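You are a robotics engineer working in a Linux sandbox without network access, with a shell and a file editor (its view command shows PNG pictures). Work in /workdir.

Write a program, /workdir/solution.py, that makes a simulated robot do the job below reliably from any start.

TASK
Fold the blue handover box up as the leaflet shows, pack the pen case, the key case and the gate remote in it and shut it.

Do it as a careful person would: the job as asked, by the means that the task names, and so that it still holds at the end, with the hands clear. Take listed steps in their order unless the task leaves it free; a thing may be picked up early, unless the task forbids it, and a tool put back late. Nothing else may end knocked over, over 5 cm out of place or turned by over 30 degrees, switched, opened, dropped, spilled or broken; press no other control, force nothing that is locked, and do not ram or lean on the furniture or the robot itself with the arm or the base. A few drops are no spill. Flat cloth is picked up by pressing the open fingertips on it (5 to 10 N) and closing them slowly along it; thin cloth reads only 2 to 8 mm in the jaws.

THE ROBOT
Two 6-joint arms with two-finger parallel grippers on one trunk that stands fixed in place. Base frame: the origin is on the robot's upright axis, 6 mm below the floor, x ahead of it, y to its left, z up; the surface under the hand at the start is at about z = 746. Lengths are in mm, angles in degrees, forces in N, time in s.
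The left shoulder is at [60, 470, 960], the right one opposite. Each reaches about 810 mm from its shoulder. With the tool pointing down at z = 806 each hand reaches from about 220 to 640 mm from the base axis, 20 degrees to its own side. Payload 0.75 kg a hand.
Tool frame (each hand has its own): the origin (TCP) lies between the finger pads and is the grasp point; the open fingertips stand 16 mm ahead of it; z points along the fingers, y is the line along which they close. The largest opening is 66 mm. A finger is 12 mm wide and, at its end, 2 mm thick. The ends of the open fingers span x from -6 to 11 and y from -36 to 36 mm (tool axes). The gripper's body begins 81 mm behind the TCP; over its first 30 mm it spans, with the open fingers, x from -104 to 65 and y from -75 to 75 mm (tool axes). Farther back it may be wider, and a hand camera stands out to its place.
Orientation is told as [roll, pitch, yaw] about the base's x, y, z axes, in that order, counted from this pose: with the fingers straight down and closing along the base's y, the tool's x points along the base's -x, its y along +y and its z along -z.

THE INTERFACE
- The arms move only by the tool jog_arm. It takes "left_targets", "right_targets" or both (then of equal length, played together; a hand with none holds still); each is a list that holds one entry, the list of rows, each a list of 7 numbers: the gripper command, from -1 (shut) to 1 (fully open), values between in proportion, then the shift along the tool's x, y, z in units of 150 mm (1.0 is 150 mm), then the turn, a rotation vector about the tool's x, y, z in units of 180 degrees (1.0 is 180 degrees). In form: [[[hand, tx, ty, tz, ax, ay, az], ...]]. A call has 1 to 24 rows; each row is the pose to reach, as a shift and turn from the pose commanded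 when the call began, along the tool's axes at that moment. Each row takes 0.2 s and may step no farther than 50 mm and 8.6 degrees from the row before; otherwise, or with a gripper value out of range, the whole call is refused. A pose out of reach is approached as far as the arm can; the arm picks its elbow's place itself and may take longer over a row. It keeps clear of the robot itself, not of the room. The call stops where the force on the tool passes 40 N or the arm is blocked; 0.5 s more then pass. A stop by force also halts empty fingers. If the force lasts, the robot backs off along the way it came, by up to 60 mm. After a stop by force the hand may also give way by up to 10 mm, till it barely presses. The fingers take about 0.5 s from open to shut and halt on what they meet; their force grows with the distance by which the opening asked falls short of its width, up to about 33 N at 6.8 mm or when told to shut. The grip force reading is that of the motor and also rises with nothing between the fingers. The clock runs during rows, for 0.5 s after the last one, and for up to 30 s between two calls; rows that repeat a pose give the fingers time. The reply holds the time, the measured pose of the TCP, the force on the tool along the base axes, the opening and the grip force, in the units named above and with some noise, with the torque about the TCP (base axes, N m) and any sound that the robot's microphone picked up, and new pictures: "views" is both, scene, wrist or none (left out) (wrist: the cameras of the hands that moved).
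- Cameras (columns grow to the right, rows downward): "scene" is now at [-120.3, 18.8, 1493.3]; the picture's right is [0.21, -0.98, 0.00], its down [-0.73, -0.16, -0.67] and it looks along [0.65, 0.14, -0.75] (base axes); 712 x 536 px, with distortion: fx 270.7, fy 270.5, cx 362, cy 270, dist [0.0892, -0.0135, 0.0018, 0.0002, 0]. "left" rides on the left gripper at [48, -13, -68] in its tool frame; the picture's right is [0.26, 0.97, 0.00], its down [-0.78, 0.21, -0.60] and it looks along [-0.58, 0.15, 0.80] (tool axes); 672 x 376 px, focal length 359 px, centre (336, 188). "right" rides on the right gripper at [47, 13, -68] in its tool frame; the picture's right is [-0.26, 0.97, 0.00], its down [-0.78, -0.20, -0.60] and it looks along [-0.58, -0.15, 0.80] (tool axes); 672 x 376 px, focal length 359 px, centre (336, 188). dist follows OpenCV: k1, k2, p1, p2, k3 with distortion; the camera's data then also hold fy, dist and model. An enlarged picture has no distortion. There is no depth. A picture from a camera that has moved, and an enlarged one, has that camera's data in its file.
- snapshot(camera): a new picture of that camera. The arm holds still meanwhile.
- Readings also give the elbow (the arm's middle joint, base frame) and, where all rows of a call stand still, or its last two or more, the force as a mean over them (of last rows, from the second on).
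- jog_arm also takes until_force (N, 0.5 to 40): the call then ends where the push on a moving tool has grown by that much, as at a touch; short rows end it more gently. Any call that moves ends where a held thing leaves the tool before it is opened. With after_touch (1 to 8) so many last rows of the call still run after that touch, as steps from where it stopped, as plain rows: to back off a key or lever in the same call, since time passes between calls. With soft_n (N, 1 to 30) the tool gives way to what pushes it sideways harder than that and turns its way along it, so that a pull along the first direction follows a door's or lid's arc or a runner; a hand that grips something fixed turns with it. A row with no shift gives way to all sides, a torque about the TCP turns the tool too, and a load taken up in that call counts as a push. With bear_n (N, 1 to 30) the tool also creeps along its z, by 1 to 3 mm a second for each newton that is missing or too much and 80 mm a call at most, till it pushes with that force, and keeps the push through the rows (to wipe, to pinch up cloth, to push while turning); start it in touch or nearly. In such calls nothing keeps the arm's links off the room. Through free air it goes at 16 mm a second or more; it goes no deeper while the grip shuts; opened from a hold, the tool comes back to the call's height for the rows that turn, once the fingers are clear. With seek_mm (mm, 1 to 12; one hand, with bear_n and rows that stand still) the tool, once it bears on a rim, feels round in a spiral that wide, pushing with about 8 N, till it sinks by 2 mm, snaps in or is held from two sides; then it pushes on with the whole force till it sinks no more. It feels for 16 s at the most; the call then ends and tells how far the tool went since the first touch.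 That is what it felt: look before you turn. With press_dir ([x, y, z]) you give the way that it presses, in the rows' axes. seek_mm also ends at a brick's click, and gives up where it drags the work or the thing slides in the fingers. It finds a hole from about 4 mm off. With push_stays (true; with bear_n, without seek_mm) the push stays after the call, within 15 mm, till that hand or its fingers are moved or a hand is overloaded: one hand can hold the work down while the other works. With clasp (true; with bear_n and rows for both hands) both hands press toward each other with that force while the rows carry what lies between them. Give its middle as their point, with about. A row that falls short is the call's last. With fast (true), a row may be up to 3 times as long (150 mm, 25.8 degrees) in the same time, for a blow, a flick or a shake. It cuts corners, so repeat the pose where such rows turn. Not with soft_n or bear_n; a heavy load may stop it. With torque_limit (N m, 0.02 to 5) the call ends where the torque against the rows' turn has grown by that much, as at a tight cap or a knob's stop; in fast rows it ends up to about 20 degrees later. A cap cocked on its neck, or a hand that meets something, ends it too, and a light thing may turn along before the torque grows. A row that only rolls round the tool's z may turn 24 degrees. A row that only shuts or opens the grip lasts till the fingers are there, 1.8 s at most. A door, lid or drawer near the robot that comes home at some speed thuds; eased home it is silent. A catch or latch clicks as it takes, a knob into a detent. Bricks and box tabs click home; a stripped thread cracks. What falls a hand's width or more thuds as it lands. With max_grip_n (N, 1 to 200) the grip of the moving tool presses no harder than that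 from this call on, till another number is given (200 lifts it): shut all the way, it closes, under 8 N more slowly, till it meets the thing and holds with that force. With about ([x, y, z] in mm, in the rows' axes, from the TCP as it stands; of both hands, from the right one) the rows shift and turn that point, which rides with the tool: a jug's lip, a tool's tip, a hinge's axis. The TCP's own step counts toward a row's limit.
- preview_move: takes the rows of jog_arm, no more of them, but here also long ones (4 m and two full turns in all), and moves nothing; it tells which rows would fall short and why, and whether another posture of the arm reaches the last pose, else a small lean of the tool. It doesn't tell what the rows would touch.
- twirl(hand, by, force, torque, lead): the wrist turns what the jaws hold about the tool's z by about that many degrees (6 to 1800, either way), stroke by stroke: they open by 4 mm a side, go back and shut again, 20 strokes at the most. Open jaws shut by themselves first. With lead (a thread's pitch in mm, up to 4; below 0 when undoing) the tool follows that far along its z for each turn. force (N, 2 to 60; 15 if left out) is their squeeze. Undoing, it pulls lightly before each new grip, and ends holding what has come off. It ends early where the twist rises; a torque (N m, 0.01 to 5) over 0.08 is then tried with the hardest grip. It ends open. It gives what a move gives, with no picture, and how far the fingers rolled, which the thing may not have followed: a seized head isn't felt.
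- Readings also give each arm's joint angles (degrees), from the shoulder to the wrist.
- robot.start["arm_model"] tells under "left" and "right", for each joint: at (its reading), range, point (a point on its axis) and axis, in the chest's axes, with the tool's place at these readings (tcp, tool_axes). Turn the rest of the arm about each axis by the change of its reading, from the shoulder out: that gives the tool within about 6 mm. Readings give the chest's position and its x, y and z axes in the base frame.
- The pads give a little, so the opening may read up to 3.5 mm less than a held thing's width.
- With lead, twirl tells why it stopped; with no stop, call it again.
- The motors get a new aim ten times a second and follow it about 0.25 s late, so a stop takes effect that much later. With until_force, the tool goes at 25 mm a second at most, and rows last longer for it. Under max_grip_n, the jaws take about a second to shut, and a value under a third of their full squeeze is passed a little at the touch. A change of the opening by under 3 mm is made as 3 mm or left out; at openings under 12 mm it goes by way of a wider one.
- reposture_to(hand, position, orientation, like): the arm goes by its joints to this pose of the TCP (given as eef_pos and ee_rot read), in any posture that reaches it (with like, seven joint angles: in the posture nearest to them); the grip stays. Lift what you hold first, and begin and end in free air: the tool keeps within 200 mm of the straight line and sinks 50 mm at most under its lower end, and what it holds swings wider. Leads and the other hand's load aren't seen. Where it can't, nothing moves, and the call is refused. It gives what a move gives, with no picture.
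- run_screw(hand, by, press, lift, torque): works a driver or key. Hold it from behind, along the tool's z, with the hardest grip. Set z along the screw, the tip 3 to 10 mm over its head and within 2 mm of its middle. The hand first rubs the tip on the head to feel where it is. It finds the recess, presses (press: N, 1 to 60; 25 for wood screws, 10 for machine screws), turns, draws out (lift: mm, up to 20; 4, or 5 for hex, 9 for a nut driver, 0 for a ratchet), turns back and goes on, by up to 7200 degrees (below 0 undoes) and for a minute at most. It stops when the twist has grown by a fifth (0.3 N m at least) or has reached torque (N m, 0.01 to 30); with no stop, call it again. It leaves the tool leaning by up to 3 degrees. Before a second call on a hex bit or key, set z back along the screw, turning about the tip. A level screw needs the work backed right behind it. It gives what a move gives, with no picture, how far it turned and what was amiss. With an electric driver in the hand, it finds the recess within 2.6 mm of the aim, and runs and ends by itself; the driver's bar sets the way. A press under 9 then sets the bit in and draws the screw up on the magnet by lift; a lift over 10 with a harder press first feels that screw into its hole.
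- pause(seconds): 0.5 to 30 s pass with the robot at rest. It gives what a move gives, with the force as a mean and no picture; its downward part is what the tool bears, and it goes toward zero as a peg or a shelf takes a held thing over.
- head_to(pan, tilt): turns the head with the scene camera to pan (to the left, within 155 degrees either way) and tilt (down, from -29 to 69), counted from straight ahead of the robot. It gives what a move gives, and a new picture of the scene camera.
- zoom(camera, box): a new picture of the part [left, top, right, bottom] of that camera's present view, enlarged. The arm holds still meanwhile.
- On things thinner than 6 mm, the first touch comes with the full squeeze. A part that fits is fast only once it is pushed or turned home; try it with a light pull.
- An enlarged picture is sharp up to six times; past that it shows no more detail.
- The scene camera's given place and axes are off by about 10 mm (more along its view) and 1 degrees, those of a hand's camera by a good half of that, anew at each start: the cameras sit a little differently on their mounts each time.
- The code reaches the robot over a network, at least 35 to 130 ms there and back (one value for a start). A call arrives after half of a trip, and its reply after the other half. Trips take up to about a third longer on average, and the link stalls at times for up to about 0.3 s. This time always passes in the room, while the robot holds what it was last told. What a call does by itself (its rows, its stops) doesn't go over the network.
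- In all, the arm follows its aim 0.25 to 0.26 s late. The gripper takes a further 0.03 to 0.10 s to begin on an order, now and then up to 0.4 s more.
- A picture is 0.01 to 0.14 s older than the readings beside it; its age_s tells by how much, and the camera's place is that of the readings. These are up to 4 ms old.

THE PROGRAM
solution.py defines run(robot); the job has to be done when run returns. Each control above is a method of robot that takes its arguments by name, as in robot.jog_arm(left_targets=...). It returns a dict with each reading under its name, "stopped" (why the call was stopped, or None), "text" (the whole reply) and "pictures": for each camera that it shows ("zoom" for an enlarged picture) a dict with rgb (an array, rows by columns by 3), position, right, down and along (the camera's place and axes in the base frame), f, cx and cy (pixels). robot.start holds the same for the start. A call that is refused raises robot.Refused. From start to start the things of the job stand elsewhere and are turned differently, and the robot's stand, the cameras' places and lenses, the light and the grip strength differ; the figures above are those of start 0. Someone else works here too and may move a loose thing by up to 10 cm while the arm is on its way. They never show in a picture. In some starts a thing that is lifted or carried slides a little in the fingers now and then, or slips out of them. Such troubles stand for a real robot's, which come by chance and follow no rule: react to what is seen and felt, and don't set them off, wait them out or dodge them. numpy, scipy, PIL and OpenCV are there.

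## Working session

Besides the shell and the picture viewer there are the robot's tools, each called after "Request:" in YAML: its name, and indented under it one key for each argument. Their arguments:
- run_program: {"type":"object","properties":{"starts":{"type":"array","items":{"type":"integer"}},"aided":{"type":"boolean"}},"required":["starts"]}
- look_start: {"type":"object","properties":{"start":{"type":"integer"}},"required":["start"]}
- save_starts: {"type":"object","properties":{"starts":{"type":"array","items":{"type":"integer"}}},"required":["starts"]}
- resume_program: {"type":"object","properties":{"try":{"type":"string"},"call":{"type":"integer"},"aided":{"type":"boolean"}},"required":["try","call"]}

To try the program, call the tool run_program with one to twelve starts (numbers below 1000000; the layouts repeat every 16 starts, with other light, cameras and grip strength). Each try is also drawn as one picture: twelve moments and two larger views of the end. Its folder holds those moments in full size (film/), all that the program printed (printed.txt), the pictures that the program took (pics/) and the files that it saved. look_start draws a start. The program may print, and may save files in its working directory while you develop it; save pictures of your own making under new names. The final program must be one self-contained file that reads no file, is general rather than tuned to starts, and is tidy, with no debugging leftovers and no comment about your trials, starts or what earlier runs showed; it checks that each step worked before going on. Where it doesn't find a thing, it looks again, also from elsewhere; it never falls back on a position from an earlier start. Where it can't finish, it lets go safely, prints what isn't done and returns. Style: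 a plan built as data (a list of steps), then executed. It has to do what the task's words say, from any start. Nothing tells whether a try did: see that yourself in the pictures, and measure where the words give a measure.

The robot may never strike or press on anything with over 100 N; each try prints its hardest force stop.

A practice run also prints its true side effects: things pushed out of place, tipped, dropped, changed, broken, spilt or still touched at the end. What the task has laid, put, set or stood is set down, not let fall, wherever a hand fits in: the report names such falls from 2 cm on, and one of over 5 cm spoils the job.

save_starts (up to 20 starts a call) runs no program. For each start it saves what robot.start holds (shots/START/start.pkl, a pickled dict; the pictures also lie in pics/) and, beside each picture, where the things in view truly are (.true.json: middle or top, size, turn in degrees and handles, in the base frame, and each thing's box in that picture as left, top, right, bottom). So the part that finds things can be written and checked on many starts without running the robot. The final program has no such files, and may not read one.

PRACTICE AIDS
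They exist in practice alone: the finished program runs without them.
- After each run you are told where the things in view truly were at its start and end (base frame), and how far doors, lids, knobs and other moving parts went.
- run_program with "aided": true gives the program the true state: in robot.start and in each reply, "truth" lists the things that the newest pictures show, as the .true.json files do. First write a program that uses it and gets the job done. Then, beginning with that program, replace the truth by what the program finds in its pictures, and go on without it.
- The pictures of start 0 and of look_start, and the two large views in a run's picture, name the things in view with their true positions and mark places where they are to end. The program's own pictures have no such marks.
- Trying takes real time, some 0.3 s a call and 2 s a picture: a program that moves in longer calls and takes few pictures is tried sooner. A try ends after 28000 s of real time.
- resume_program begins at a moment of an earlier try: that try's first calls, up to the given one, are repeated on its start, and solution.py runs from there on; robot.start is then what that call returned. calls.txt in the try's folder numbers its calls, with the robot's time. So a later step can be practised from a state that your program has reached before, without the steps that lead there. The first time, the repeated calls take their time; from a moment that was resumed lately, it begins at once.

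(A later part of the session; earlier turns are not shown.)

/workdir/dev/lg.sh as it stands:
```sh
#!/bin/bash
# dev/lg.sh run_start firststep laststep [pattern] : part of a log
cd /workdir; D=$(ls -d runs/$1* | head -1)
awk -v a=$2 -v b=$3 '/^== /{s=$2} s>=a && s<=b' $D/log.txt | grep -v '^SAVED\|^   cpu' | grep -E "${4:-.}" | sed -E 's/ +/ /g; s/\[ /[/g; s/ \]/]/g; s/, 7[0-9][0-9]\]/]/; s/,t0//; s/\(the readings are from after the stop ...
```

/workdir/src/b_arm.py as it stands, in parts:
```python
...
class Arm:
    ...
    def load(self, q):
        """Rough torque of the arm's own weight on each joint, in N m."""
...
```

Request:
run_program:
  starts: [0,3,4,5]
  aided: true

```text
start 0: the program ran to its end; ended at 1841 s after 764 calls; force stops 1, the hardest at 55 N; side effects: none; picture: runs/084_start0/film.png
truly, at the start (base frame, mm): blue handover box middle [463.0, 194.0, 748.0], turned -6.0 degrees; pen case middle [538.0, -149.0, 761.0], turned -81.0 degrees; blue handover box inside top [464.0, 196.0, 749.0], turned -6.0 degrees; key case middle [408.0, -139.0, 761.0], turned -78.0 degrees; gate remote middle [477.0, -176.0, 760.0], turned -90.0 degrees; blue handover box left front ear middle [333.0, 103.0, 748.0], turned to -0.0 degrees (shut 90.0, open 0.0); blue handover box left side middle [344.0, 207.0, 748.0], turned to 0.0 degrees (shut 90.0, open 0.0); handover goods tray middle [475.0, -156.0, 751.0], turned -83.0 degrees; blue handover box front wall middle [452.0, 90.0, 748.0], turned to -0.0 degrees (shut 90.0, open 0.0); blue handover box wall top middle [449.0, 61.0, 748.0], turned to -0.0 degrees (shut 90.0, open 0.0); blue handover box left back ear middle [356.0, 311.0, 748.0], turned to 0.0 degrees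 (shut 90.0, open 0.0); blue handover box inner wall middle [446.0, 33.0, 748.0], turned to -0.0 degrees (shut 90.0, open 0.0); blue handover box back wall middle [475.0, 298.0, 748.0], turned to -0.0 degrees (shut 90.0, open 0.0); blue handover box right front ear middle [571.0, 77.0, 748.0], turned to -0.0 degrees (shut 90.0, open 0.0); blue handover box right side middle [582.0, 181.0, 748.0], turned to 0.0 degrees (shut 90.0, open 0.0); blue handover box left lid wing middle [377.0, 412.0, 748.0], turned to 0.0 degrees (shut 90.0, open 0.0)
truly, at the end (base frame, mm): blue handover box middle [419.0, 89.0, 748.0], turned -6.0 degrees; pen case middle [538.0, -149.0, 761.0], turned -81.0 degrees; blue handover box inside top [419.0, 91.0, 749.0], turned -6.0 degrees; key case middle [408.0, -139.0, 761.0], turned -78.0 degrees; gate remote middle [477.0, -176.0, 760.0], turned -90.0 degrees; blue handover box lid flap middle [449.0, 367.0, 839.0], turned to -1.1 degrees (shut 90.0, open 0.0); blue handover box left lid wing middle [347.0, 286.0, 820.0], turned to 80.0 degrees (shut 90.0, open 0.0); blue handover box lid middle [440.0, 280.0, 801.0], turned to -2.4 degrees (shut 90.0, open 0.0); blue handover box right lid wing middle [549.0, 271.0, 803.0], turned to 0.5 degrees (shut 90.0, open 0.0)
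truly, parts that move: blue handover box left front ear turns from 90 (shut) to 0 (open) degrees: -0 at the start, -18.1 to 135.4 on the way, 89.6 at the end; blue handover box left side turns from 90 (shut) to 0 (open) degrees: 0 at the start, 0 to 144.2 on the way, 89 at the end; blue handover box front wall turns from 90 (shut) to 0 (open) degrees: -0 at the start, -0.1 to 90.4 on the way, 89.5 at the end; blue handover box wall top turns from 90 (shut) to 0 (open) degrees: -0 at the start, -0.1 to 96.5 on the way, 84.2 at the end; blue handover box left back ear turns from 90 (shut) to 0 (open) degrees: 0 at the start, -18.4 to 146.6 on the way, 86.9 at the end; blue handover box inner wall turns from 90 (shut) to 0 (open) degrees: -0 at the start, -0 to 105.9 on the way, 94.9 at the end; blue handover box back wall turns from 90 (shut) to 0 (open) degrees: -0 at the start, -2.6 to 81.2 on the way, 26.5 at the end; blue handover box right front ear turns from 90 (shut) to 0 (open) degrees: -0 at the start, -19.5 to 144.3 on the way, 89.6 at the end

start 3: the program ran to its end; ended at 2070 s after 939 calls; force stops 5, the hardest at 57 N; side effects: keybox front is still touched; keybox inner is still touched; picture: runs/084_start3/film.png
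truly, at the start (base frame, mm): blue handover box middle [360.0, 173.0, 745.0], turned 26.0 degrees; pen case middle [445.0, -178.0, 758.0], turned -88.0 degrees; blue handover box inside top [359.0, 174.0, 746.0], turned 26.0 degrees; key case middle [316.0, -154.0, 758.0], turned -85.0 degrees; gate remote middle [381.0, -198.0, 757.0], turned -97.0 degrees; blue handover box left side middle [253.0, 119.0, 745.0], turned to 0.0 degrees (shut 90.0, open 0.0); blue handover box front wall middle [407.0, 79.0, 745.0], turned to -0.0 degrees (shut 90.0, open 0.0); blue handover box left front ear middle [300.0, 25.0, 745.0], turned to -0.0 degrees (shut 90.0, open 0.0); blue handover box wall top middle [420.0, 53.0, 745.0], turned to -0.0 degrees (shut 90.0, open 0.0); blue handover box back wall middle [314.0, 266.0, 745.0], turned to -0.0 degrees (shut 90.0, open 0.0); blue handover box left back ear middle [207.0, 213.0, 745.0], turned to 0.0 degrees (shut 90.0, open 0.0); blue handover box inner wall middle [432.0, 27.0, 745.0], turned to -0.0 degrees (shut 90.0, open 0.0); blue handover box right side middle [467.0, 226.0, 745.0], turned to -0.0 degrees (shut 90.0, open 0.0); blue handover box right front ear middle [514.0, 132.0, 745.0], turned to -0.0 degrees (shut 90.0, open 0.0); blue handover box right back ear middle [421.0, 319.0, 745.0], turned to 0.0 degrees (shut 90.0, open 0.0); blue handover box lid middle [269.0, 356.0, 745.0], turned to -0.0 degrees (shut 90.0, open 0.0)
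truly, at the end (base frame, mm): blue handover box middle [373.0, 113.0, 745.0], turned -10.0 degrees; blue handover box inside top [374.0, 115.0, 747.0], turned -10.0 degrees; key case middle [316.0, -154.0, 758.0], turned -85.0 degrees; blue handover box inner wall middle [361.0, 41.0, 772.0], turned to 96.0 degrees (shut 90.0, open 0.0); blue handover box front wall middle [360.0, 35.0, 771.0], turned to 89.6 degrees (shut 90.0, open 0.0); blue handover box wall top middle [360.0, 38.0, 797.0], turned to 84.5 degrees (shut 90.0, open 0.0); blue handover box left front ear middle [296.0, 49.0, 771.0], turned to 89.6 degrees (shut 90.0, open 0.0); blue handover box right front ear middle [425.0, 27.0, 771.0], turned to 89.6 degrees (shut 90.0, open 0.0); blue handover box lid flap middle [417.0, 366.0, 875.0], turned to -1.3 degrees (shut 90.0, open 0.0); blue handover box left side middle [280.0, 129.0, 771.0], turned to 89.1 degrees (shut 90.0, open 0.0); blue handover box right side middle [466.0, 97.0, 771.0], turned to 89.1 degrees (shut 90.0, open 0.0); blue handover box left lid wing middle [311.0, 298.0, 836.0], turned to 78.4 degrees (shut 90.0, open 0.0); blue handover box left back ear middle [322.0, 201.0, 771.0], turned to 85.5 degrees (shut 90.0, open 0.0); blue handover box right back ear middle [452.0, 178.0, 771.0], turned to 85.7 degrees (shut 90.0, open 0.0); blue handover box lid middle [404.0, 290.0, 819.0], turned to -0.0 degrees (shut 90.0, open 0.0); blue handover box back wall middle [390.0, 211.0, 760.0], turned to 36.4 degrees (shut 90.0, open 0.0)
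truly, parts that move: blue handover box left side turns from 90 (shut) to 0 (open) degrees: 0 at the start, 0 to 145.3 on the way, 89.1 at the end; blue handover box front wall turns from 90 (shut) to 0 (open) degrees: -0 at the start, -0.1 to 90.4 on the way, 89.6 at the end; blue handover box left front ear turns from 90 (shut) to 0 (open) degrees: -0 at the start, -20.8 to 142.1 on the way, 89.6 at the end; blue handover box wall top turns from 90 (shut) to 0 (open) degrees: -0 at the start, -0 to 88.5 on the way, 84.5 at the end; blue handover box back wall turns from 90 (shut) to 0 (open) degrees: -0 at the start, -3.4 to 81.2 on the way, 36.4 at the end; blue handover box left back ear turns from 90 (shut) to 0 (open) degrees: 0 at the start, -21.1 to 143.6 on the way, 85.5 at the end; blue handover box inner wall turns from 90 (shut) to 0 (open) degrees: -0 at the start, -0 to 108.9 on the way, 96 at the end; blue handover box right side turns from 90 (shut) to 0 (open) degrees: -0 at the start, -0 to 144.3 on the way, 89.1 at the end

start 4: the program ran to its end; ended at 1680 s after 765 calls; force stops 1, the hardest at 43 N; side effects: none; picture: runs/084_start4/film.png
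truly, at the start (base frame, mm): blue handover box middle [433.0, 88.0, 749.0], turned -2.0 degrees; pen case middle [443.0, -246.0, 762.0], turned -86.0 degrees; blue handover box inside top [433.0, 89.0, 750.0], turned -2.0 degrees; key case middle [314.0, -226.0, 762.0], turned -83.0 degrees; gate remote middle [380.0, -268.0, 761.0], turned -95.0 degrees; handover goods tray middle [379.0, -248.0, 752.0], turned -88.0 degrees; blue handover box left side middle [313.0, 91.0, 749.0], turned to 0.0 degrees (shut 90.0, open 0.0); blue handover box left front ear middle [310.0, -14.0, 749.0], turned to -0.0 degrees (shut 90.0, open 0.0); blue handover box left back ear middle [316.0, 195.0, 749.0], turned to 0.0 degrees (shut 90.0, open 0.0); blue handover box front wall middle [430.0, -17.0, 749.0], turned to -0.0 degrees (shut 90.0, open 0.0); blue handover box wall top middle [429.0, -46.0, 749.0], turned to -0.0 degrees (shut 90.0, open 0.0); blue handover box back wall middle [436.0, 192.0, 749.0], turned to -0.0 degrees (shut 90.0, open 0.0); blue handover box inner wall middle [428.0, -74.0, 749.0], turned to -0.0 degrees (shut 90.0, open 0.0); blue handover box left lid wing middle [330.0, 298.0, 749.0], turned to 0.0 degrees (shut 90.0, open 0.0); blue handover box lid middle [439.0, 292.0, 749.0], turned to 0.0 degrees (shut 90.0, open 0.0); blue handover box right side middle [552.0, 84.0, 749.0], turned to 0.0 degrees (shut 90.0, open 0.0)
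truly, at the end (base frame, mm): blue handover box middle [399.0, 153.0, 749.0], turned 27.0 degrees; pen case middle [443.0, -246.0, 762.0], turned -86.0 degrees; blue handover box inside top [398.0, 154.0, 751.0], turned 27.0 degrees; key case middle [314.0, -226.0, 762.0], turned -83.0 degrees; gate remote middle [380.0, -268.0, 761.0], turned -95.0 degrees; blue handover box lid flap middle [265.0, 420.0, 749.0], turned to 0.0 degrees (shut 90.0, open 0.0); blue handover box right lid wing middle [404.0, 387.0, 749.0], turned to 0.4 degrees (shut 90.0, open 0.0); blue handover box lid middle [308.0, 336.0, 749.0], turned to -0.2 degrees (shut 90.0, open 0.0); blue handover box left lid wing middle [209.0, 290.0, 749.0], turned to -0.3 degrees (shut 90.0, open 0.0); handover goods tray middle [379.0, -248.0, 752.0], turned -88.0 degrees; blue handover box right back ear middle [425.0, 250.0, 776.0], turned to 89.8 degrees (shut 90.0, open 0.0); blue handover box back wall middle [352.0, 246.0, 749.0], turned to 0.1 degrees (shut 90.0, open 0.0)
truly, parts that move: blue handover box left side turns from 90 (shut) to 0 (open) degrees: 0 at the start, 0 to 144.7 on the way, 86.3 at the end; blue handover box left front ear turns from 90 (shut) to 0 (open) degrees: -0 at the start, -19.2 to 131.9 on the way, 84.4 at the end; blue handover box left back ear turns from 90 (shut) to 0 (open) degrees: 0 at the start, -19.5 to 143.7 on the way, 84.9 at the end; blue handover box front wall turns from 90 (shut) to 0 (open) degrees: -0 at the start, -0 to 90.5 on the way, 51.9 at the end; blue handover box wall top turns from 90 (shut) to 0 (open) degrees: -0 at the start, -0 to 70.6 on the way, 33.4 at the end; blue handover box back wall turns from 90 (shut) to 0 (open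) degrees: -0 at the start, -4.1 to 0.2 on the way, 0.1 at the end; blue handover box inner wall turns from 90 (shut) to 0 (open) degrees: -0 at the start, -0 to 121.1 on the way, 72.1 at the end; blue handover box left lid wing turns from 90 (shut) to 0 (open) degrees: 0 at the start, -2 to 0 on the way, -0.3 at the end

start 5: the program ran to its end; ended at 1630 s after 725 calls; force stops 1, the hardest at 40 N; side effects: none; picture: runs/084_start5/film.png
truly, at the start (base frame, mm): blue handover box middle [397.0, 264.0, 740.0], turned 8.0 degrees; pen case middle [407.0, -95.0, 754.0], turned -84.0 degrees; blue handover box inside top [397.0, 266.0, 742.0], turned 8.0 degrees; key case middle [278.0, -79.0, 754.0], turned -81.0 degrees; gate remote middle [345.0, -119.0, 753.0], turned -93.0 degrees; handover goods tray middle [343.0, -99.0, 744.0], turned -86.0 degrees; blue handover box back wall middle [382.0, 368.0, 740.0], turned to -0.0 degrees (shut 90.0, open 0.0); blue handover box right back ear middle [501.0, 384.0, 740.0], turned to 0.0 degrees (shut 90.0, open 0.0); blue handover box right side middle [515.0, 281.0, 740.0], turned to 0.0 degrees (shut 90.0, open 0.0); blue handover box left front ear middle [293.0, 144.0, 740.0], turned to -0.0 degrees (shut 90.0, open 0.0); blue handover box lid middle [368.0, 467.0, 740.0], turned to 0.0 degrees (shut 90.0, open 0.0); blue handover box left back ear middle [264.0, 351.0, 740.0], turned to 0.0 degrees (shut 90.0, open 0.0); blue handover box inner wall middle [419.0, 104.0, 740.0], turned to -0.0 degrees (shut 90.0, open 0.0); blue handover box left side middle [278.0, 248.0, 740.0], turned to 0.0 degrees (shut 90.0, open 0.0); blue handover box right lid wing middle [476.0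, 485.0, 740.0], turned to 0.0 degrees (shut 90.0, open 0.0); blue handover box front wall middle [411.0, 161.0, 740.0], turned to -0.0 degrees (shut 90.0, open 0.0)
truly, at the end (base frame, mm): blue handover box middle [404.0, 126.0, 740.0], turned 22.0 degrees; pen case middle [407.0, -108.0, 754.0], turned -87.0 degrees; blue handover box inside top [404.0, 127.0, 742.0], turned 22.0 degrees; key case middle [279.0, -85.0, 754.0], turned -84.0 degrees; gate remote middle [344.0, -129.0, 753.0], turned -96.0 degrees; blue handover box lid flap middle [290.0, 402.0, 740.0], turned to 0.0 degrees (shut 90.0, open 0.0); blue handover box right lid wing middle [426.0, 359.0, 740.0], turned to 0.4 degrees (shut 90.0, open 0.0); blue handover box lid middle [326.0, 315.0, 740.0], turned to -0.0 degrees (shut 90.0, open 0.0); blue handover box left lid wing middle [224.0, 276.0, 740.0], turned to 0.1 degrees (shut 90.0, open 0.0)
truly, parts that move: blue handover box back wall turns from 90 (shut) to 0 (open) degrees: -0 at the start, -0.2 to 3.6 on the way, 0 at the end; blue handover box right back ear turns from 90 (shut) to 0 (open) degrees: 0 at the start, -20.2 to 148.4 on the way, 84.9 at the end; blue handover box right side turns from 90 (shut) to 0 (open) degrees: 0 at the start, 0 to 144.9 on the way, 86.7 at the end; blue handover box left front ear turns from 90 (shut) to 0 (open) degrees: -0 at the start, -17.5 to 143.7 on the way, 85.1 at the end; blue handover box lid turns from 90 (shut) to 0 (open) degrees: 0 at the start, -0.1 to 0.1 on the way, -0 at the end; blue handover box left back ear turns from 90 (shut) to 0 (open) degrees: 0 at the start, -17.8 to 144.1 on the way, 84.5 at the end; blue handover box inner wall turns from 90 (shut) to 0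 (open) degrees: -0 at the start, -0 to 123.4 on the way, 72.6 at the end; blue handover box left side turns from 90 (shut) to 0 (open) degrees: 0 at the start, 0 to 144 on the way, 86.2 at the end
```

```bash
cd /workdir; for s in 0 3 4 5; do echo "#### $s"; grep SAVED runs/084_start$s/log.txt | awk '{printf "%s:%s ", $2, $5}'; echo; dev/lg.sh 084_start$s 0 30 'While|TXT|NOT DONE|Trace|Error|Exception' | cut -c1-150; done
```

```text
#### 0
0:9 1:10 2:28 3:47 4:93 5:117 6:192 7:214 8:244 9:277 10:319 11:346 12:356 13:380 bent:441 14:483 15:484 16:487 17:511 
 TXT 185 stopped in row 9 (left hand): the force on the tool passed its limit at 55 N 
While trying to raise the box's right side: the left arm was stopped
While trying to roll the inner wall over into its slots: the right hand cannot get at the box
 TXT 463 heard: click, click
 TXT 531 left hand out of reach, approached as far as the arm can: row 3 (row 3: the arm would meet the robot's body; short by 9.0 mm and 0.0 degrees)
While trying to fold in the lid's left wing: the left arm was stopped
While trying to fold in the lid's left wing: the wing does not stay in
While trying to fold in the lid's left wing: the wing does not stay in
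While trying to fold in the lid's left wing: the wing does not stay in
NOT DONE
#### 3
0:9 1:10 2:28 3:45 4:277 5:312 6:388 7:407 8:440 9:474 10:502 11:534 12:545 13:604 bent:632 14:715 15:727 16:730 17:847 
 TXT 91 stopped in row 2 (left hand): the force on the tool passed its limit at 44 N 
While trying to raise the box's left side: the left arm was stopped
 TXT 207 stopped in row 3 (left hand): the force on the tool passed its limit at 44 N 
While trying to raise the box's left side: the left arm was stopped
 TXT 258 stopped in row 5 (left hand): the held thing left the tool
 TXT 270 stopped in row 9 (left hand): the force on the tool passed its limit at 41 N 
While trying to raise the box's left side: the left arm was stopped
 TXT 384 stopped (left hand): the force on the tool passed its limit at 57 N 
 TXT 469 stopped in row 20 (left hand): the held thing left the tool
 TXT 570 stopped in row 9 (left hand): the force on the tool passed its limit at 41 N 
While trying to raise the front wall: the left arm was stopped
 TXT 651 stopped in row 5 (right hand): the held thing left the tool
 TXT 703 heard: click, click
While trying to raise the back wall: the back wall does not stay up
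 TXT 864 left hand out of reach, approached as far as the arm can: row 18 (row 18: the arm would meet the robot's body; short by 2.0 mm and 5.0 degree
While trying to fold in the lid's left wing: the left arm was stopped
While trying to fold in the lid's left wing: the wing does not stay in
Traceback (most recent call last):
Exception: too many troubles
#### 4
0:9 1:10 2:28 3:48 4:125 5:147 6:208 7:221 8:265 9:298 10:353 11:380 12:390 13:416 bent:443 bent:540 bent:668 
 TXT 98 stopped in row 5 (left hand): the held thing left the tool
While trying to roll the inner wall over into its slots: the front wall has not locked
 TXT 561 stopped in row 5 (right hand): the held thing left the tool
While trying to roll the inner wall over into its slots: the front wall has not locked
 TXT 651 stopped in row 3 (left hand): the force on the tool passed its limit at 43 N 
While trying to roll the inner wall over into its slots: the left arm was stopped
 TXT 689 stopped in row 5 (right hand): the held thing left the tool
 TXT 693 stopped in row 4 (right hand): the held thing left the tool
 TXT 694 stopped in row 2 (right hand): the held thing left the tool
While trying to roll the inner wall over into its slots: the front wall has not locked
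NOT DONE
#### 5
0:10 1:11 2:30 3:49 4:112 5:134 6:193 7:204 8:231 9:250 10:290 11:321 12:331 13:355 bent:380 bent:479 bent:533 bent:628 
 TXT 274 stopped in row 20 (left hand): the held thing left the tool
 TXT 305 stopped in row 20 (left hand): the held thing left the tool
 TXT 397 stopped in row 4 (right hand): the held thing left the tool
While trying to roll the inner wall over into its slots: the front wall has not locked
 TXT 495 stopped in row 5 (right hand): the held thing left the tool
 TXT 504 stopped in row 10 (left hand): the force on the tool passed its limit at 40 N 
While trying to roll the inner wall over into its slots: the right arm was stopped
 TXT 549 stopped in row 4 (right hand): the held thing left the tool
While trying to roll the inner wall over into its slots: the front wall has not locked
While trying to roll the inner wall over into its slots: the front wall has not locked
NOT DONE
```

```bash
cd /workdir && for s in 0 3 4 5; do echo "# $s"; dev/lg.sh 084_start$s 4 7 'look|==' | grep -v FAILED | awk '/^==/{printf " |%s: ", $2} /look/{n=split($0,a," "); if (a[n] ~ /^[LR]=/) printf " %s", a[n]}' ; echo; dev/lg.sh 084_start$s 8 16 'look|==|swept' | grep -v FAILED | awk '/^==/{printf "\n |%s: ", $2} /look|swept/{n=split($0,a," "); if (a[n] ~ /^[LR][FB]=/) printf " %s%s", ($3=="swept"?"^":""), substr(a[n],4)}'; echo; done
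```

```text
# 0
 |4:  L=0.3 L=6.7(6.1) L=14.1(13.5) L=33.4(32.5) L=77.0(76.8) |5:  L=77.0(76.8) |6:  R=70.5(69.4) |7:  R=70.6(69.4)

 |8:  0.0(-8.0) ^85.4 0.0(-8.0) ^134.3 0.0(-8.0) ^146.6 0.0(-8.0)
 |9:  0.0(-8.0) 0.0(-8.0) ^74.7 0.0(-8.0) ^135.4 0.0(-8.0)
 |10:  0.0(-8.0) 0.0(-7.9) ^77.9 0.0(-7.9) ^132.6 0.0(-7.9) ^144.3 0.0(-7.9)
 |11:  -8.9(-7.9) ^79.8 45.4(45.6) ^140.9 83.5(83.4) ^148.3 89.0(88.6)
 |12:  88.5(79.6) 88.4(79.6)
 |13:  88.2(79.6)
 |14: 
 |15:  85.8(86.7)
 |16:  87.6
# 3
 |4:  L=0.8 L=0.5(0.0) L=0.6(0.1) L=1.1 L=0.6(0.1) L=0.6(0.0) L=0.5(0.0) L=0.4(0.1) L=0.5(0.0) L=0.5(0.0) L=0.5(0.2) L=0.5(0.0) L=1.7 L=6.2(5.7) L=10.2(9.6) L=27.1(26.4) L=41.5(40.5) L=70.9 |5:  L=70.9 |6:  |7: 

 |8:  0.0(-7.1) ^84.0 0.0(-7.1) ^130.8 0.0(-7.1) ^143.6 0.0(-7.1)
 |9:  0.0(-7.1) ^75.6 0.0(-7.1) ^131.3 0.0(-7.1) ^142.1 0.0(-7.1)
 |10:  0.0(-7.1) ^85.5 0.0(-7.1) ^143.0 0.0(-7.1)
 |11:  -8.9(-7.1) ^71.7 40.4(40.4) ^130.4 77.3(76.9) ^143.9 86.0(85.6)
 |12: 
 |13: 
 |14: 
 |15:  83.0(84.8) ^141.3 84.2(85.6)
 |16:  84.9(85.2)
# 4
 |4:  L=0.5 L=5.6(5.3) L=14.7(14.2) L=33.3(32.5) L=77.4(76.8) |5:  L=77.4(76.8) |6:  |7: 

 |8:  0.0(-10.0) 0.0(-10.0) ^85.1 0.0(-10.0) ^133.6 0.0(-10.0) ^143.7 0.0(-10.0)
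 |9:  0.0(-10.0) 0.0(-10.0) ^73.8 0.0(-9.9) ^131.7 0.0(-9.9)
 |10:  0.0(-9.9) 0.0(-9.9) ^81.6 0.0(-9.9) ^130.7 0.0(-9.9) ^143.0 0.0(-9.9)
 |11:  -11.4(-9.9) ^79.1 45.5(45.0) ^139.7 83.6(82.5) ^150.8 89.8(89.9)
 |12:  89.5(77.2) 89.5(77.1)
 |13:  90.4(77.1)
 |14: 
# 5
 |4:  L=0.5(0.0) L=6.4(6.1) L=12.4(12.1) L=31.4(30.8) L=51.6(50.7) L=76.9(76.9) |5:  L=76.7(76.9) |6:  |7: 

 |8:  0.0(-8.3) ^69.5 0.0(-8.2) ^124.2 0.0(-8.2) ^144.0 0.0(-8.2)
 |9:  0.0(-8.2) ^84.2 0.0(-8.2) ^143.7 0.0(-8.2)
 |10:  0.0(-8.2) ^82.0 0.0(-8.2) ^129.8 0.0(-8.2) ^139.2 0.0(-8.2)
 |11:  -11.1(-8.2) ^80.2 45.8(45.7) ^139.9 83.5(83.1) ^148.3 89.1(88.5)
 |12: 
 |13: 
 |14: 
```

```bash
cd /workdir && dev/lg.sh 084_start3 4 4 | sed -n '1,14p;60,76p' | cut -c1-170; echo; dev/lg.sh 084_start0 5 5 | cut -c1-170;  dev/lg.sh 084_start0 12 12 | cut -c1-170; grep -B4 -A1 'TXT 185' runs/084_start0/log.txt | sed -E 's/ +/ /g' | cut -c1-170; grep -B4 -A2 'TXT 384' runs/084_start3/log.txt | sed -E 's/ +/ /g' | cut -c1-170
```

```text
== 4 raise the box's left side
[46 88s] look 414/422 [361. 154.] 26 L=0.8
 plan 0.3 [391. 154.] 26 [0.0, 0.0]
 stroke left 0 1 0 0.0
[59 110s] look 413/424 [399. 158.] 27 
 stroke left 0 1 0 0.0
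[63 119s] pressed -2.1 tip [-88.2 0.1 2.2] F [2.4 2.1 26.5] w 64.3 2.1 box[398, 177],27 
 dip -1.5 -3.4 dip -1.6 -4.2[66 122s] pinched -2.4 tip [-89.1 0.5 2.2] F [2.4 2.8 27.7] w 55.4 12.6 box[397, 177],27 
[68 136s] held 14.5 tip [-90.3 -0.2 2.8] F [-4.9 1.6 24.6] w 45.4 0.0 box[398, 177],27 
[71 140s] look 288/295 [400. 159.] 26 L=0.5(0.0)
 stroke left 0 1 0 0.0
[77 146s] pressed -1.7 tip [-91. -0.2 2.] F [1. 0.5 17.4] w 64.0 1.5 box[399, 178],27 
 dip -1.1 -3.7 dip -1.8 -4.3[80 150s] pinched -2.5 tip [-91.8 0.2 2.2] F [3.8 -1.5 20.6] w 53.2 12.4 box[398, 177],27 
[82 160s] held 22.4 tip [-92.9 -0.1 3.1] F [-7.2 -0.4 20.6] w 46.2 0.1 box[398, 177],27 
[195 382s] held 22.3 tip [-90. -0.3 3.4] F [-6. -2.7 20.6] w 45.9 0.2 box[414, 188],27 
[198 387s] look 303/308 [418. 171.] 26 L=0.5(0.0)
 stroke left 0 1 0 0.0
[203 393s] pressed -1.7 tip [-90.6 1. 2.2] F [1.1 9.6 30.7] w 61.6 0.8 box[417, 190],27 
 dip -1.0 -3.7 dip -1.7 -4.4[206 397s] pinched -2.6 tip [-90.3 0.9 2.6] F [1.1 2.8 32.2] w 53.7 12.9 box[416, 190],27 
 TXT 207 stopped in row 3 (left hand): the force on the tool passed its limit at 44 N 
While trying to raise the box's left side: the left arm was stopped
[208 398s] trouble tip [-117.5 -0.9 1.2] F [0.6 -3. -0.4] w 63.7 0.0 box[418, 191],27 
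[214 407s] look 512/525 [419. 171.] 27 L=1.7
 stroke left 0 1 0 0.0
[218 418s] pressed -1.9 tip [-87.6 0.1 2.2] F [0.1 4.2 24.1] w 65.9 1.0 box[418, 191],28 
 dip -1.4 -3.5 dip -1.8 -4.1[221 421s] pinched -2.5 tip [-87.7 0.5 2.6] F [0.8 4.7 28.2] w 56.4 12.9 box[417, 190],27 
[223 434s] held 14.5 tip [-88.5 -0.1 3.1] F [-6.4 3. 27.2] w 54.8 12.7 box[418, 190],27 L=18.4
[226 438s] look 308/315 [422. 172.] 26 L=6.2(5.7)
 stroke left 0 1 0 0.0
[231 445s] pressed 0.7 tip [-89.6 1.9 2.4] F [0.7 0.8 19.3] w 63.7 0.1 box[421, 191],27 L=5.7
 dip 1.4 -1.2[233 447s] pinched 0.4 tip [-90.8 2.2 2.4] F [-0.1 4. 24.2] w 54.3 12.6 box[420, 191],27 

== 5 crease the left side well
[94 209s] look 468/484 [473. 178.] -8 L=77.0(76.8)
 plan 0.7 [428. 208.] 22 [0.0, 0.0]
 stroke left -20.0 1 0 0.0
[100 226s] clamp tip [-91.5 -13.7 25.3] F [-3.6 0.7 1.4] w 1.7 33.4 box[478, 191],-8 L=94.3
[105 234s] look 579/583 [429. 205.] 21 
 stroke left 0 1 0 0.0
[110 241s] clamp tip [-101.1 0.6 32.9] F [0. -1.1 1.4] w 1.7 33.2 box[433, 218],21 L=76.8
[113 258s] overbent 52.8 tip [-65. 0.8 19.2] F [-2.6 -2.3 17.] w 2.0 33.2 box[434, 219],21 L=144.2 LF=-18.1 LB=-18.4
[117 266s] look 431/517 [427. 205.] 21 L=85.2(85.9) LF=0.0(-6.6) LB=0.0(-6.9)
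== 12 set the right side upright again
[347 833s] look 606/661 [401. 240.] 22 R=71.7(70.4) LF=88.5(79.6)
 stroke left 20.0 1 0 0.0
[352 845s] clamp tip [92.9 -14.6 24.8] F [0.8 -0.3 0.9] w 2.0 33.7 box[405, 253],22 R=92.0
[356 850s] look 617/678 [401. 241.] 22 R=87.6(86.6) LF=88.4(79.6)
[177 394s] look 463/559 [411. 193.] 47 R=44.7(42.7) LF=0.0(-6.5)
 stroke left 0 -1 0 0.0
[182 400s] pressed 0.4 tip [88.5 0.3 2.3] F [-1.6 3.4 27.6] w 52.1 0.0 box[416, 205, 748],47,t0 R=42.7
[183 405s] shut tip [93.6 0.2 2.2] F [ 3.4 -5.2 15.4] w 2.0 32.8 box[416, 205, 748],47,t0 R=89.0
 TXT 185 stopped in row 9 (left hand): the force on the tool passed its limit at 55 N (the readings are from after the stop); the commanded pose is now the measured one
While trying to raise the box's right side: the left arm was stopped
[376 739s] look 440/539 [385. 170.] 42 R=48.8(48.7) LF=0.0(-8.6)
 stroke left 0 -1 0 0.0
[380 744s] pressed 0.5 tip [90.8 -2.7 3.7] F [ 0.2 2. 16.6] w 48.6 0.2 box[383, 189, 745],43,t0 R=48.7
[381 748s] shut tip [93.9 0.4 3.1] F [ 3.9 -3. 5. ] w 2.2 20.1 box[384, 190, 745],44,t0 R=88.1
 TXT 384 stopped (left hand): the force on the tool passed its limit at 57 N (the readings are from after the stop); the commanded pose is now the measured one
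[384 757s] over 46.2 tip [82.9 2. 3.7] F [-1.1 1.6 3.2] w 2.4 20.5 box[377, 185, 745],45,t0 R=132.0
[388 766s] look 480/579 [382. 165.] 41 R=70.8(70.8) LF=0.0(-8.6) LB=0.0(-8.8)
```

```bash
cd /workdir && cat > dev/sv.py <<'E'
import pickle,sys,numpy as np,glob
np.set_printoptions(suppress=True,precision=1,linewidth=200)
f=open(glob.glob('/workdir/runs/'+sys.argv[1]+'*')[0]+'/servo.pkl','rb');a,b=map(int,sys.argv[2:4])
while 1:
    try:d=pickle.load(f)
    except EOFError:break
    if a<=d['n']<=b:print(d['n'],d['side'][0],'q',d['q'].round(),'cmd-q',d['cmd']-d['q'],'aim-q',d['aim']-d['q'],'F',d['F'].round(),'S' if d['stopped'] else '')
E
python3 dev/sv.py 084_start0 182 186; python3 dev/sv.py 084_start3 380 386; sed -n '181,186p' runs/084_start0/calls.txt | tr '\n' ';'; sed -n '380,386p' runs/084_start3/calls.txt| tr '\n' ';'; echo;  python3 dev/sv.py 084_start3 268 270; python3 dev/sv.py 084_start3 568 570; python3 dev/sv.py 084_start4 649 651; grep -B3 'TXT 270\|TXT 570' runs/084_start3/log.txt | sed -E 's/ +/ /g' | cut -c1-150
```

```text
182 l q [-22.  40.  88.  -1.  52.  20.] cmd-q [ 0.1  1.6  0.2  0.6 -0.1  0. ] aim-q [ 0.3  0.2 -0.2 -0.6  0.  -0. ] F [-4.  1. 28.] 
183 l q [-25.  39.  91.  -1.  51.  17.] cmd-q [-0.7  0.5  0.3 -0.1  0.4 -0.7] aim-q [-0.6 -0.   0.  -0.3  0.4 -0.4] F [ 6. -1. 15.] 
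184 l q [-39.  40.  96.  43.  52. -28.] cmd-q [-1.4  1.2  0.4 -0.3  0.4 -2.9] aim-q [-1.3  0.4  0.3  2.1  0.5 -2.6] F [ 5.  1. 18.] 
185 l q [-44.  45.  95.  55.  60. -42.] cmd-q [-1.2  1.3 -0.1 -0.3  0.1 -2.6] aim-q [-1.1  0.6  0.2  2.3  0.4 -2.2] F [-0. -1.  3.] S
380 l q [-27.  40.  89.   4.  54.  21.] cmd-q [-0.1  1.   0.2  0.3  0.1  0.2] aim-q [ 0.   0.3  0.1 -0.3  0.4  0.2] F [-1.  2. 17.] 
381 l q [-29.  39.  92.   4.  53.  18.] cmd-q [-0.9 -0.6  0.2 -0.3  0.   0.3] aim-q [-0.7 -0.1  0.2  0.   0.2  0.5] F [5. 0. 5.] 
382 l q [-45.  40.  97.  47.  54. -28.] cmd-q [-0.6  0.8  0.1  0.7  0.3 -2.1] aim-q [-0.5  0.6  0.3  3.4  0.7 -1.8] F [ 2.  0. 12.] 
383 l q [-50.  45.  96.  60.  63. -41.] cmd-q [-0.5  1.   0.1  0.1 -0.1 -2. ] aim-q [-0.4  1.   0.3  2.8  0.6 -1.7] F [ 1.  2. 19.] 
385 l q [-30.  38.  91.   4.  54.  19.] cmd-q [ 0.3  0.8 -0.  -0.4 -0.8 -0.2] aim-q [ 0.1  1.4  0.7 -0.2 -1.  -0.4] F [-5.  2.  1.] 
386 l q [-28.  38.  88.   1.  58.  23.] cmd-q [ 0.2 -1.   0.5 -0.6 -1.4 -0.2] aim-q [ 0.1  1.   1.4 -0.6 -1.6 -0.1] F [ 1. -0. -3.] 
181 397.7 s jog_arm;182 400.5 s jog_arm;183 404.7 s jog_arm;184 410.0 s jog_arm;185 412.6 s jog_arm;186 412.8 s zoom;380 744.5 s jog_arm;381 748.5 s jog_arm;382 753.6 s jog_arm;383 756.0 s jog_arm;384 757.2 s pause;385 761.5 s jog_arm;386 764.0 s jog_arm;
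268 l q [-46.  37.  96.   3.  51.  21.] cmd-q [ 0.6  1.   0.2  0.2 -0.4 -0.1] aim-q [ 0.5  0.  -0.1  0.8 -0.4 -0.3] F [-6.  3. 19.] 
269 l q [-34.  49.  79. -24.  78.  47.] cmd-q [ 1.5  0.9  0.   0.1 -0.5  1.6] aim-q [ 1.4  0.4  0.1 -1.9  0.2  1.3] F [-9.  2. 20.] 
270 l q [-30.  56.  71. -31.  89.  51.] cmd-q [ 0.9  1.3 -1.   0.8  0.2  0.8] aim-q [ 0.7  1.  -0.8 -1.5  1.   0.5] F [-3.  1.  1.] S
568 l q [-55.  21. 118. -10.  27.  17.] cmd-q [-0.1 -1.3 -0.4 -0.1  0.   0.2] aim-q [ 1.  -1.6 -0.1  0.2 -0.4  0.4] F [ 2. -2. -4.] 
569 r q [40. 58. 58. 54. 66. -9.] cmd-q [ 1.1 -2.3 -1.2  0.1  0.3  0.3] aim-q [ 1.  -0.  -0.4  0.   0.1  0.1] F [ 2. -1. -4.] 
570 l q [-55.  23. 119. -13.  23.  21.] cmd-q [-0.1  3.  -0.1 -0.3 -0.9  0. ] aim-q [ 1.1  0.9 -0.5  0.1 -1.2 -0.1] F [-0. -1.  2.] S
649 l q [-29.  29. 120. -67.  30.   4.] cmd-q [ 0.7 -0.  -0.4 -0.1 -0.2  0.2] aim-q [ 0.1 -0.1  0.3 -0.7 -0.1  0.6] F [-6.  0.  6.] 
650 l q [-30.  29. 119. -68.  30.   6.] cmd-q [ 1.   1.5  0.4  0.3 -0.8  0.1] aim-q [ 0.5  0.8  0.5 -1.8 -0.3  0.3] F [-7. -2. 23.] 
651 l q [-30.  30. 119. -67.  29.   6.] cmd-q [ 0.7  2.2  0.9  1.  -1.2  0.6] aim-q [ 0.9  0.4  0.8 -2.2  0.   0.7] F [ 1. -1.  1.] S
 stroke left 0 1 0 0.0
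[267 525s] pressed 0.5 tip [-88.2 0.2 2.8] F [-0.3 3.4 24.6] w 52.9 0.1 box[443, 200, 745],25,t0 L=40.5
[268 529s] shut tip [-94.2 0.1 2.6] F [-4.1 5.2 19.3] w 1.9 32.7 box[441, 200, 745],25,t0 L=90.0
 TXT 270 stopped in row 9 (left hand): the force on the tool passed its limit at 41 N (the readings are from after the stop); the commanded pose is no
--
[556 1184s] clamp tip [-91.3 -15.2 29. ] F [-1.3 -0.1 2.4] w 1.9 33.0 box[374, 182, 745],41,t0 L=92.0
[562 1189s] look 296/342 [362. 162.] 31 L=84.6(92.0)
 stroke right 0 1 0 0.3
 TXT 570 stopped in row 9 (left hand): the force on the tool passed its limit at 41 N (the readings are from after the stop); the commanded pose is no
```

```bash
cd /workdir && sed -i 's#| cut -c1-190#| sed -E "s/ [0-9]+s\\]/]/; s/box\\[[^]]*\\],-?[0-9]+ /${BOX:+\&}/" | cut -c1-190#' dev/lg.sh; for s in 0 3 4 5; do echo "# $s"; dev/lg.sh 084_start$s 14 14 'bent|stroke right' | head -7 | cut -c1-150; done; dev/lg.sh 084_start0 14 14 | sed -n '1,9p'| cut -c1-150;  dev/lg.sh 084_start0 14 14 'rolled|clamp|rocked|top t' | tail -19 | cut -c1-150
```

```text
# 0
 stroke right -25 1 0 0.1
[433] bent tip [-5.6 -134.2 33.1] F [-5.3 -3.1 2.5] w 2.6 13.5 L=86.4 LF=80.1 F=26.0 T=10.2 I=11.5
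[434] bent tip [-4.4 -138.1 14.3] F [-9.9 -6.2 6.1] w 2.6 13.6 F=4.7 T=13.9 I=44.6
[435] bent tip [-4.2 -120.6 26.] F [-0.2 -0.9 1.1] w 15.5 0.0 F=23.8 T=1.3 I=19.4
[436] bent tip [-5.1 -125.8 21.3] F [-9.8 -5.8 6.4] w 3.6 33.3 F=22.0 T=13.0 I=23.8
[437] bent tip [-4. -128.3 8.] F [-13. -9.9 8.3] w 3.0 33.4 F=5.4 T=68.7
[438] bent tip [-3.8 -128.2 7.6] F [-9.7 -7.4 6.4] w 3.0 33.4 T=71.0 I=22.7
# 3
 stroke right -25 1 0 0.0
[624] bent tip [-3.8 -132.7 35.1] F [-2. -1.2 0.1] w 1.9 32.9 L=86.9 LF=84.7 F=27.9 T=10.5 I=11.7
[625] bent tip [-3.2 -136.9 18.7] F [-9.5 -6.9 6.5] w 1.9 32.9 F=9.0 T=13.9 I=43.3
[626] bent tip [-3.2 -118.2 28.7] F [1.2 0.8 0.9] w 14.3 0.0 F=27.7 T=1.4 I=18.1
[627] bent tip [-2.7 -123.3 25.8] F [-6.9 -4.6 5.4] w 3.0 32.9 T=14.9
[628] bent tip [-2. -128. 10.6] F [-10.2 -9.3 7.6] w 2.7 33.3 F=8.5 T=71.6 I=16.9
[629] bent tip [-1.8 -128. 10.5] F [-8.7 -8. 6.3] w 2.7 33.1 T=72.9
# 4
 stroke right -25 1 0 0.0
[435] bent tip [-3.1 -134. 34.8] F [-3.6 -2.4 0.4] w 2.2 19.7 L=86.2 R=89.9 LF=77.5 RB=92.6 F=26.5 T=10.6 I=12.0
[436] bent tip [-2.6 -137.2 18.1] F [-10.5 -4.5 6.4] w 2.3 19.6 F=7.1 T=13.6 I=43.9
[437] bent tip [-6.3 -120.5 25.] F [-0.8 -0.4 1.9] w 15.7 0.2 F=24.9 T=1.3 I=18.7
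[438] bent tip [-4.9 -124.5 22.6] F [-10.3 -3. 4.5] w 3.8 23.3 F=23.9 T=9.0 I=24.1
[439] bent tip [-2.8 -127.2 8.8] F [-11.7 -5.1 6.2] w 3.6 24.4 F=6.1 T=64.8
[440] bent tip [-2.6 -127.1 8.9] F [-9.6 -5. 5.1] w 3.5 23.9 T=66.1
# 5
 stroke right -33 1 0 0.4
[372] bent tip [-3.9 -132.5 37.1] F [-1.1 0. -0.4] w 2.0 26.7 L=86.2 R=86.8 LF=85.1 F=29.8 T=9.4 I=10.8
[373] bent tip [-3.3 -137.2 18.7] F [-8.1 -2.2 6.3] w 2.0 26.8 F=8.6 T=13.5 I=43.4
[374] bent tip [-6.2 -120.3 26.2] F [-6.5 -0.3 2.4] w 15.2 0.1 F=25.3 T=1.4 I=18.2
[375] bent tip [-4.3 -124.8 24.3] F [-7. -1.2 5.3] w 3.7 20.4 T=8.2 I=23.1
[376] bent tip [-2.7 -127.6 9.6] F [-8.2 -3.8 6.1] w 4.0 21.0 F=7.5 T=61.5 I=25.1
[377] bent tip [-2.6 -127.7 10.2] F [-9.5 -4.3 5.7] w 3.7 20.6 T=62.5
== 14 roll the inner wall over into its slots
[381] look 351/429 [402. 228.] 12 L=84.9(92.0) F=28.9(32.7) T=30.5(1.3) I=-24.4(1.4)
 plan 1.4 [417. 108.] 22 [0.0, 0.0, 0.0, 0.1]
[390] look FAILED 3/172 [382. 127.] 33 LF=88.9(80.1) T=30.5(1.2) I=-24.4(1.2)
[394] look FAILED 22/722 [412. 90.] 32 
[396] look 671/741 [344. 16.] -1 
 stroke left 0 -1 0 0.0
[402] look 511/584 [345. 15.] -1 LF=88.8(80.1) F=26.0(31.4) T=31.0(1.2) I=-23.3(1.2)
While trying to roll the inner wall over into its slots: the right hand cannot get at the box
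[445] rolled -145,48 x0.0 tip [-14.5 -147.4 47.7] F [-6.1 -3.7 2.1] w 20.1 0.0 F=12.9 T=39.9 I=19.4
[446] rolled -129,58 x0.4 tip [-18. -124.1 58.3] F [-3.4 -2.4 0.2] w 39.6 0.1 F=28.4 T=48.2 I=21.9
[447] rolled -111,64 x-0.4 tip [-18.1 -108. 62.3] F [-5.9 -5.1 2.1] w 55.4 0.1 L=85.3 F=38.0 T=55.4 I=25.2
[448] rolled -85,64 x-0.9 tip [-17.9 -84.8 60.9] F [-6.9 -5.1 3.6] w 61.1 0.1 L=83.4 LF=82.2 F=52.1 T=67.4 I=30.4
[449] rolled -74,66 x-0.9 tip [-17.7 -73.1 64.] F [-3.8 -4.9 3.] w 41.6 2.8 L=82.2 F=55.9 T=66.3 I=33.0
[450] rolled -59,72 x-1.1 tip [-17.3 -60.1 70.1] F [-6. -6.2 2.6] w 45.2 1.8 L=81.3 R=85.5 LF=85.5 F=70.5 T=56.4 I=28.1
[451] rolled -50,72 x-0.9 tip [-16.4 -48.8 72.1] F [-6.5 -6.5 3.7] w 48.5 0.9 LF=88.0 RF=88.6 F=82.5 T=49.4 I=24.4
[452] rolled -44,70 x-1.1 tip [-16.3 -43.2 70.7] F [-5. -5.9 4.7] w 53.1 0.5 LF=89.3 F=85.1 T=50.4
[453] rolled -40,54 x-1.2 tip [-19.1 -43.5 44.8] F [-3.7 -1.7 5.9] w 50.5 2.0 L=86.7 R=86.7 T=68.8 I=45.5
[454] rolled -39,43 x-0.7 tip [-19.7 -46.4 32.2] F [-4.4 -3.6 4.8] w 45.5 1.2 L=89.5 R=89.5 F=86.4 T=84.4 I=48.1
[455] rolled -43,33 x0.5 tip [-23.9 -43.7 23.5] F [-5. -4.6 3.5] w 39.9 0.5 RF=89.5 F=87.8 T=90.5
[456] rolled -52,23 x0.6 tip [-23.8 -50.9 17.5] F [-6.8 -5.7 4.5] w 29.0 2.0 T=96.0 I=55.2
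[457] rolled -64,17 x0.4 tip [-23. -57. 15.] F [-8. -6.1 4.8] w 22.4 21.8 F=88.8 I=63.2
[458] rolled -73,16 x-0.8 tip [-23.1 -58.8 15.1] F [-6.1 -3.1 3.5] w 20.8 27.5 T=90.6 I=71.4
[459] clamp tip [-23.2 -70.1 14.9] F [-7.6 -4.6 6.] w 18.8 28.2 T=84.8 I=80.2
[461] rocked 8 tip [-22.6 -74.9 12.3] F [-4.3 -5.9 7.4] w 8.2 33.2 L=88.5 R=88.5 F=89.8 T=74.4 I=105.9
[462] rocked 14 tip [-23.9 -74.7 8.8] F [0.2 -1.6 8.4] w 8.2 32.8 T=76.9 I=103.5
[463] rocked 20 tip [-26. -74.9 4.4] F [-0.7 -3. 14.8] w 8.2 32.9 T=80.3 I=100.2
[474] top tip [-20.3 -71.9 53.4] F [3.2 0.3 22.6] w 0.0 25.8 T=85.4 I=93.7
```

```bash
cd /workdir && for s in 3 4 5; do echo "# $s"; dev/lg.sh 084_start$s 14 14 'rolled|clamp|rocked|top t' | sed -n '9,20p' | cut -c1-150; done; dev/lg.sh 084_start3 14 14 'rocked 20|top t|clamp' | tail -8
```

```text
# 3
[647] rolled -40,54 x-1.6 tip [-17.4 -45.2 48.6] F [-5.5 -2.1 6.1] w 50.2 1.8 L=88.4 R=88.4 F=78.2 T=73.4 I=39.0
[648] rolled -39,43 x-0.8 tip [-17.2 -45.3 42.3] F [-6.8 -5.4 9.6] w 47.5 1.2 L=89.7 R=89.7 F=79.8 T=71.0 I=49.8
[649] rolled -43,33 x0.3 tip [-17.1 -45.3 35.5] F [0. -0.2 8.] w 40.5 0.8 RF=89.2 F=82.9 T=65.6 I=64.2
[650] rolled -52,23 x0.6 tip [-19.6 -52.1 23.1] F [-7.3 -4.8 6.2] w 28.6 2.0 LF=89.4 F=87.3 T=75.0 I=74.7
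[653] rolled -64,17 x0.6 tip [-18. -62.7 18.] F [-3.9 -3.5 6.7] w 17.3 2.7 F=88.8 T=79.6 I=88.0
[654] rolled -73,16 x0.3 tip [-17.9 -67.9 18.2] F [-4.7 -4. 5.4] w 11.6 12.7 T=70.1 I=105.0
[655] clamp tip [-17.8 -75.2 18.] F [-6.4 -5. 5.6] w 8.1 33.0 R=88.4 F=89.9 T=71.3 I=108.9
[657] rocked 8 tip [-18.3 -75.2 15.9] F [-1. -1.7 5.7] w 8.1 32.9 
[658] rocked 14 tip [-19.4 -75.3 13.] F [0.3 -0.8 10.4] w 8.1 33.0 
[659] rocked 20 tip [-21.2 -75.2 9.3] F [1. 0. 15.] w 8.1 32.7 T=72.9 I=107.3
[665] clamp tip [-15. -75.5 21.5] F [7.6 6.6 0.4] w 8.1 32.2 
[667] rocked 8 tip [-15.8 -75.8 19.8] F [-3.7 -3.9 7.2] w 8.1 32.8 
# 4
[458] rolled -40,54 x-2.3 tip [-16.8 -43.3 50.9] F [9.1 5.4 3.4] w 50.1 2.7 L=86.2 F=79.5 T=64.5 I=45.1
[459] rolled -39,43 x-1.8 tip [-17.1 -44.6 38.3] F [6. 5. 2.1] w 45.8 1.9 L=89.3 R=89.3 LF=89.1 F=82.6 T=66.2 I=61.6
[460] rolled -43,33 x-1.1 tip [-18.2 -46.7 31.2] F [0.9 1.4 5.2] w 39.6 0.4 F=85.2 I=71.4
[461] rolled -52,23 x-0.6 tip [-19.7 -51.1 24.4] F [0.8 1.6 3.6] w 28.1 0.8 F=87.2 T=70.6 I=79.9
[462] rolled -64,17 x-0.8 tip [-20.5 -60.6 18.1] F [-1.2 1.2 2.5] w 18.2 1.1 F=88.9 I=97.7
[463] rolled -73,16 x-1.3 tip [-20.7 -68.3 16.6] F [-0.1 1.4 1.4] w 9.5 9.4 F=89.9 T=69.3 I=109.3
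[464] clamp tip [-20.7 -73.4 16.5] F [0.6 1.7 2.3] w 8.8 7.9 I=110.5
[466] rocked 8 tip [-23.3 -73.2 14.8] F [1.5 -0.6 2.5] w 8.5 24.1 
[467] rocked 14 tip [-25.2 -73. 11.3] F [2.6 -0.5 6.4] w 8.3 24.3 
[468] rocked 20 tip [-27.7 -72.8 6.6] F [-1.1 -1.3 14.4] w 8.5 24.6 
[477] clamp tip [-17.2 -74.6 24.7] F [-5.7 0.2 0.3] w 8.2 24.3 T=63.4 I=116.3
[479] rocked 8 tip [-20. -74.7 22.5] F [0.2 3. 5.1] w 8.3 23.9 RB=90.0
# 5
[392] rolled -40,54 x-2.0 tip [-31.1 -43.8 47.3] F [8.8 4.3 4.2] w 50.4 2.5 R=86.0 F=83.2 T=63.5 I=48.8
[393] rolled -39,43 x-1.6 tip [-31.7 -48.2 32.2] F [9.9 4.8 0.9] w 45.3 1.4 L=87.7 R=87.6 F=86.5 T=66.6 I=70.2
[394] rolled -43,33 x-0.5 tip [-35. -44.3 22.7] F [8.6 4.4 1.] w 41.8 0.4 F=87.5 T=72.7
[395] rolled -52,23 x-0.4 tip [-35.5 -49.7 15.] F [4.2 2.4 2.5] w 29.7 1.1 T=74.4 I=79.9
[396] rolled -64,17 x-0.7 tip [-35.2 -60.8 12.1] F [-0.2 2.1 2.6] w 17.8 1.7 F=88.9 I=93.6
[399] rolled -73,16 x-1.1 tip [-34.7 -70. 11.7] F [8.8 7.5 -1.6] w 8.4 29.0 F=90.0 T=69.3 I=110.8
[400] clamp tip [-34.6 -74.2 11.7] F [7.7 8.2 0.1] w 8.4 29.6 
[402] rocked 8 tip [-35.2 -73.9 12.9] F [-3.5 -1. 6.7] w 8.1 29.1 T=62.1 I=117.6
[403] rocked 14 tip [-36. -73.9 10.4] F [0.4 0.5 8.6] w 8.1 28.9 
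[404] rocked 20 tip [-38.8 -73.9 6.6] F [-6.2 -3.3 17.6] w 8.4 29.3 
[413] clamp tip [-30. -75. 21.1] F [-0.1 2.8 3.1] w 8.1 32.9 T=65.0 I=114.8
[415] rocked 8 tip [-30.9 -74.7 18.4] F [-1.4 1.9 11.2] w 8.1 33.2 
[659] rocked 20 tip [-21.2 -75.2 9.3] F [1. 0. 15.] w 8.1 32.7 T=72.9 I=107.3
[665] clamp tip [-15. -75.5 21.5] F [7.6 6.6 0.4] w 8.1 32.2 
[669] rocked 20 tip [-18.5 -75.7 13.3] F [0.6 -0.2 13.9] w 8.1 33.5 
[674] clamp tip [-15.2 -75.8 20.4] F [5.5 4.4 -0.6] w 8.1 33.7 L=88.7
[678] rocked 20 tip [-19. -76. 12.1] F [1.8 -0.4 13.6] w 8.1 32.9 
[686] clamp tip [-16.5 -75.9 23.] F [-1.9 -1. 2.2] w 8.1 33.2 
[690] rocked 20 tip [-21.1 -76.3 14.4] F [1.3 0.8 13.9] w 8.1 32.9 
[704] top tip [-17.7 -71.5 52.5] F [4.6 4.2 23.1] w 0.0 24.3 T=87.4 I=91.8
```

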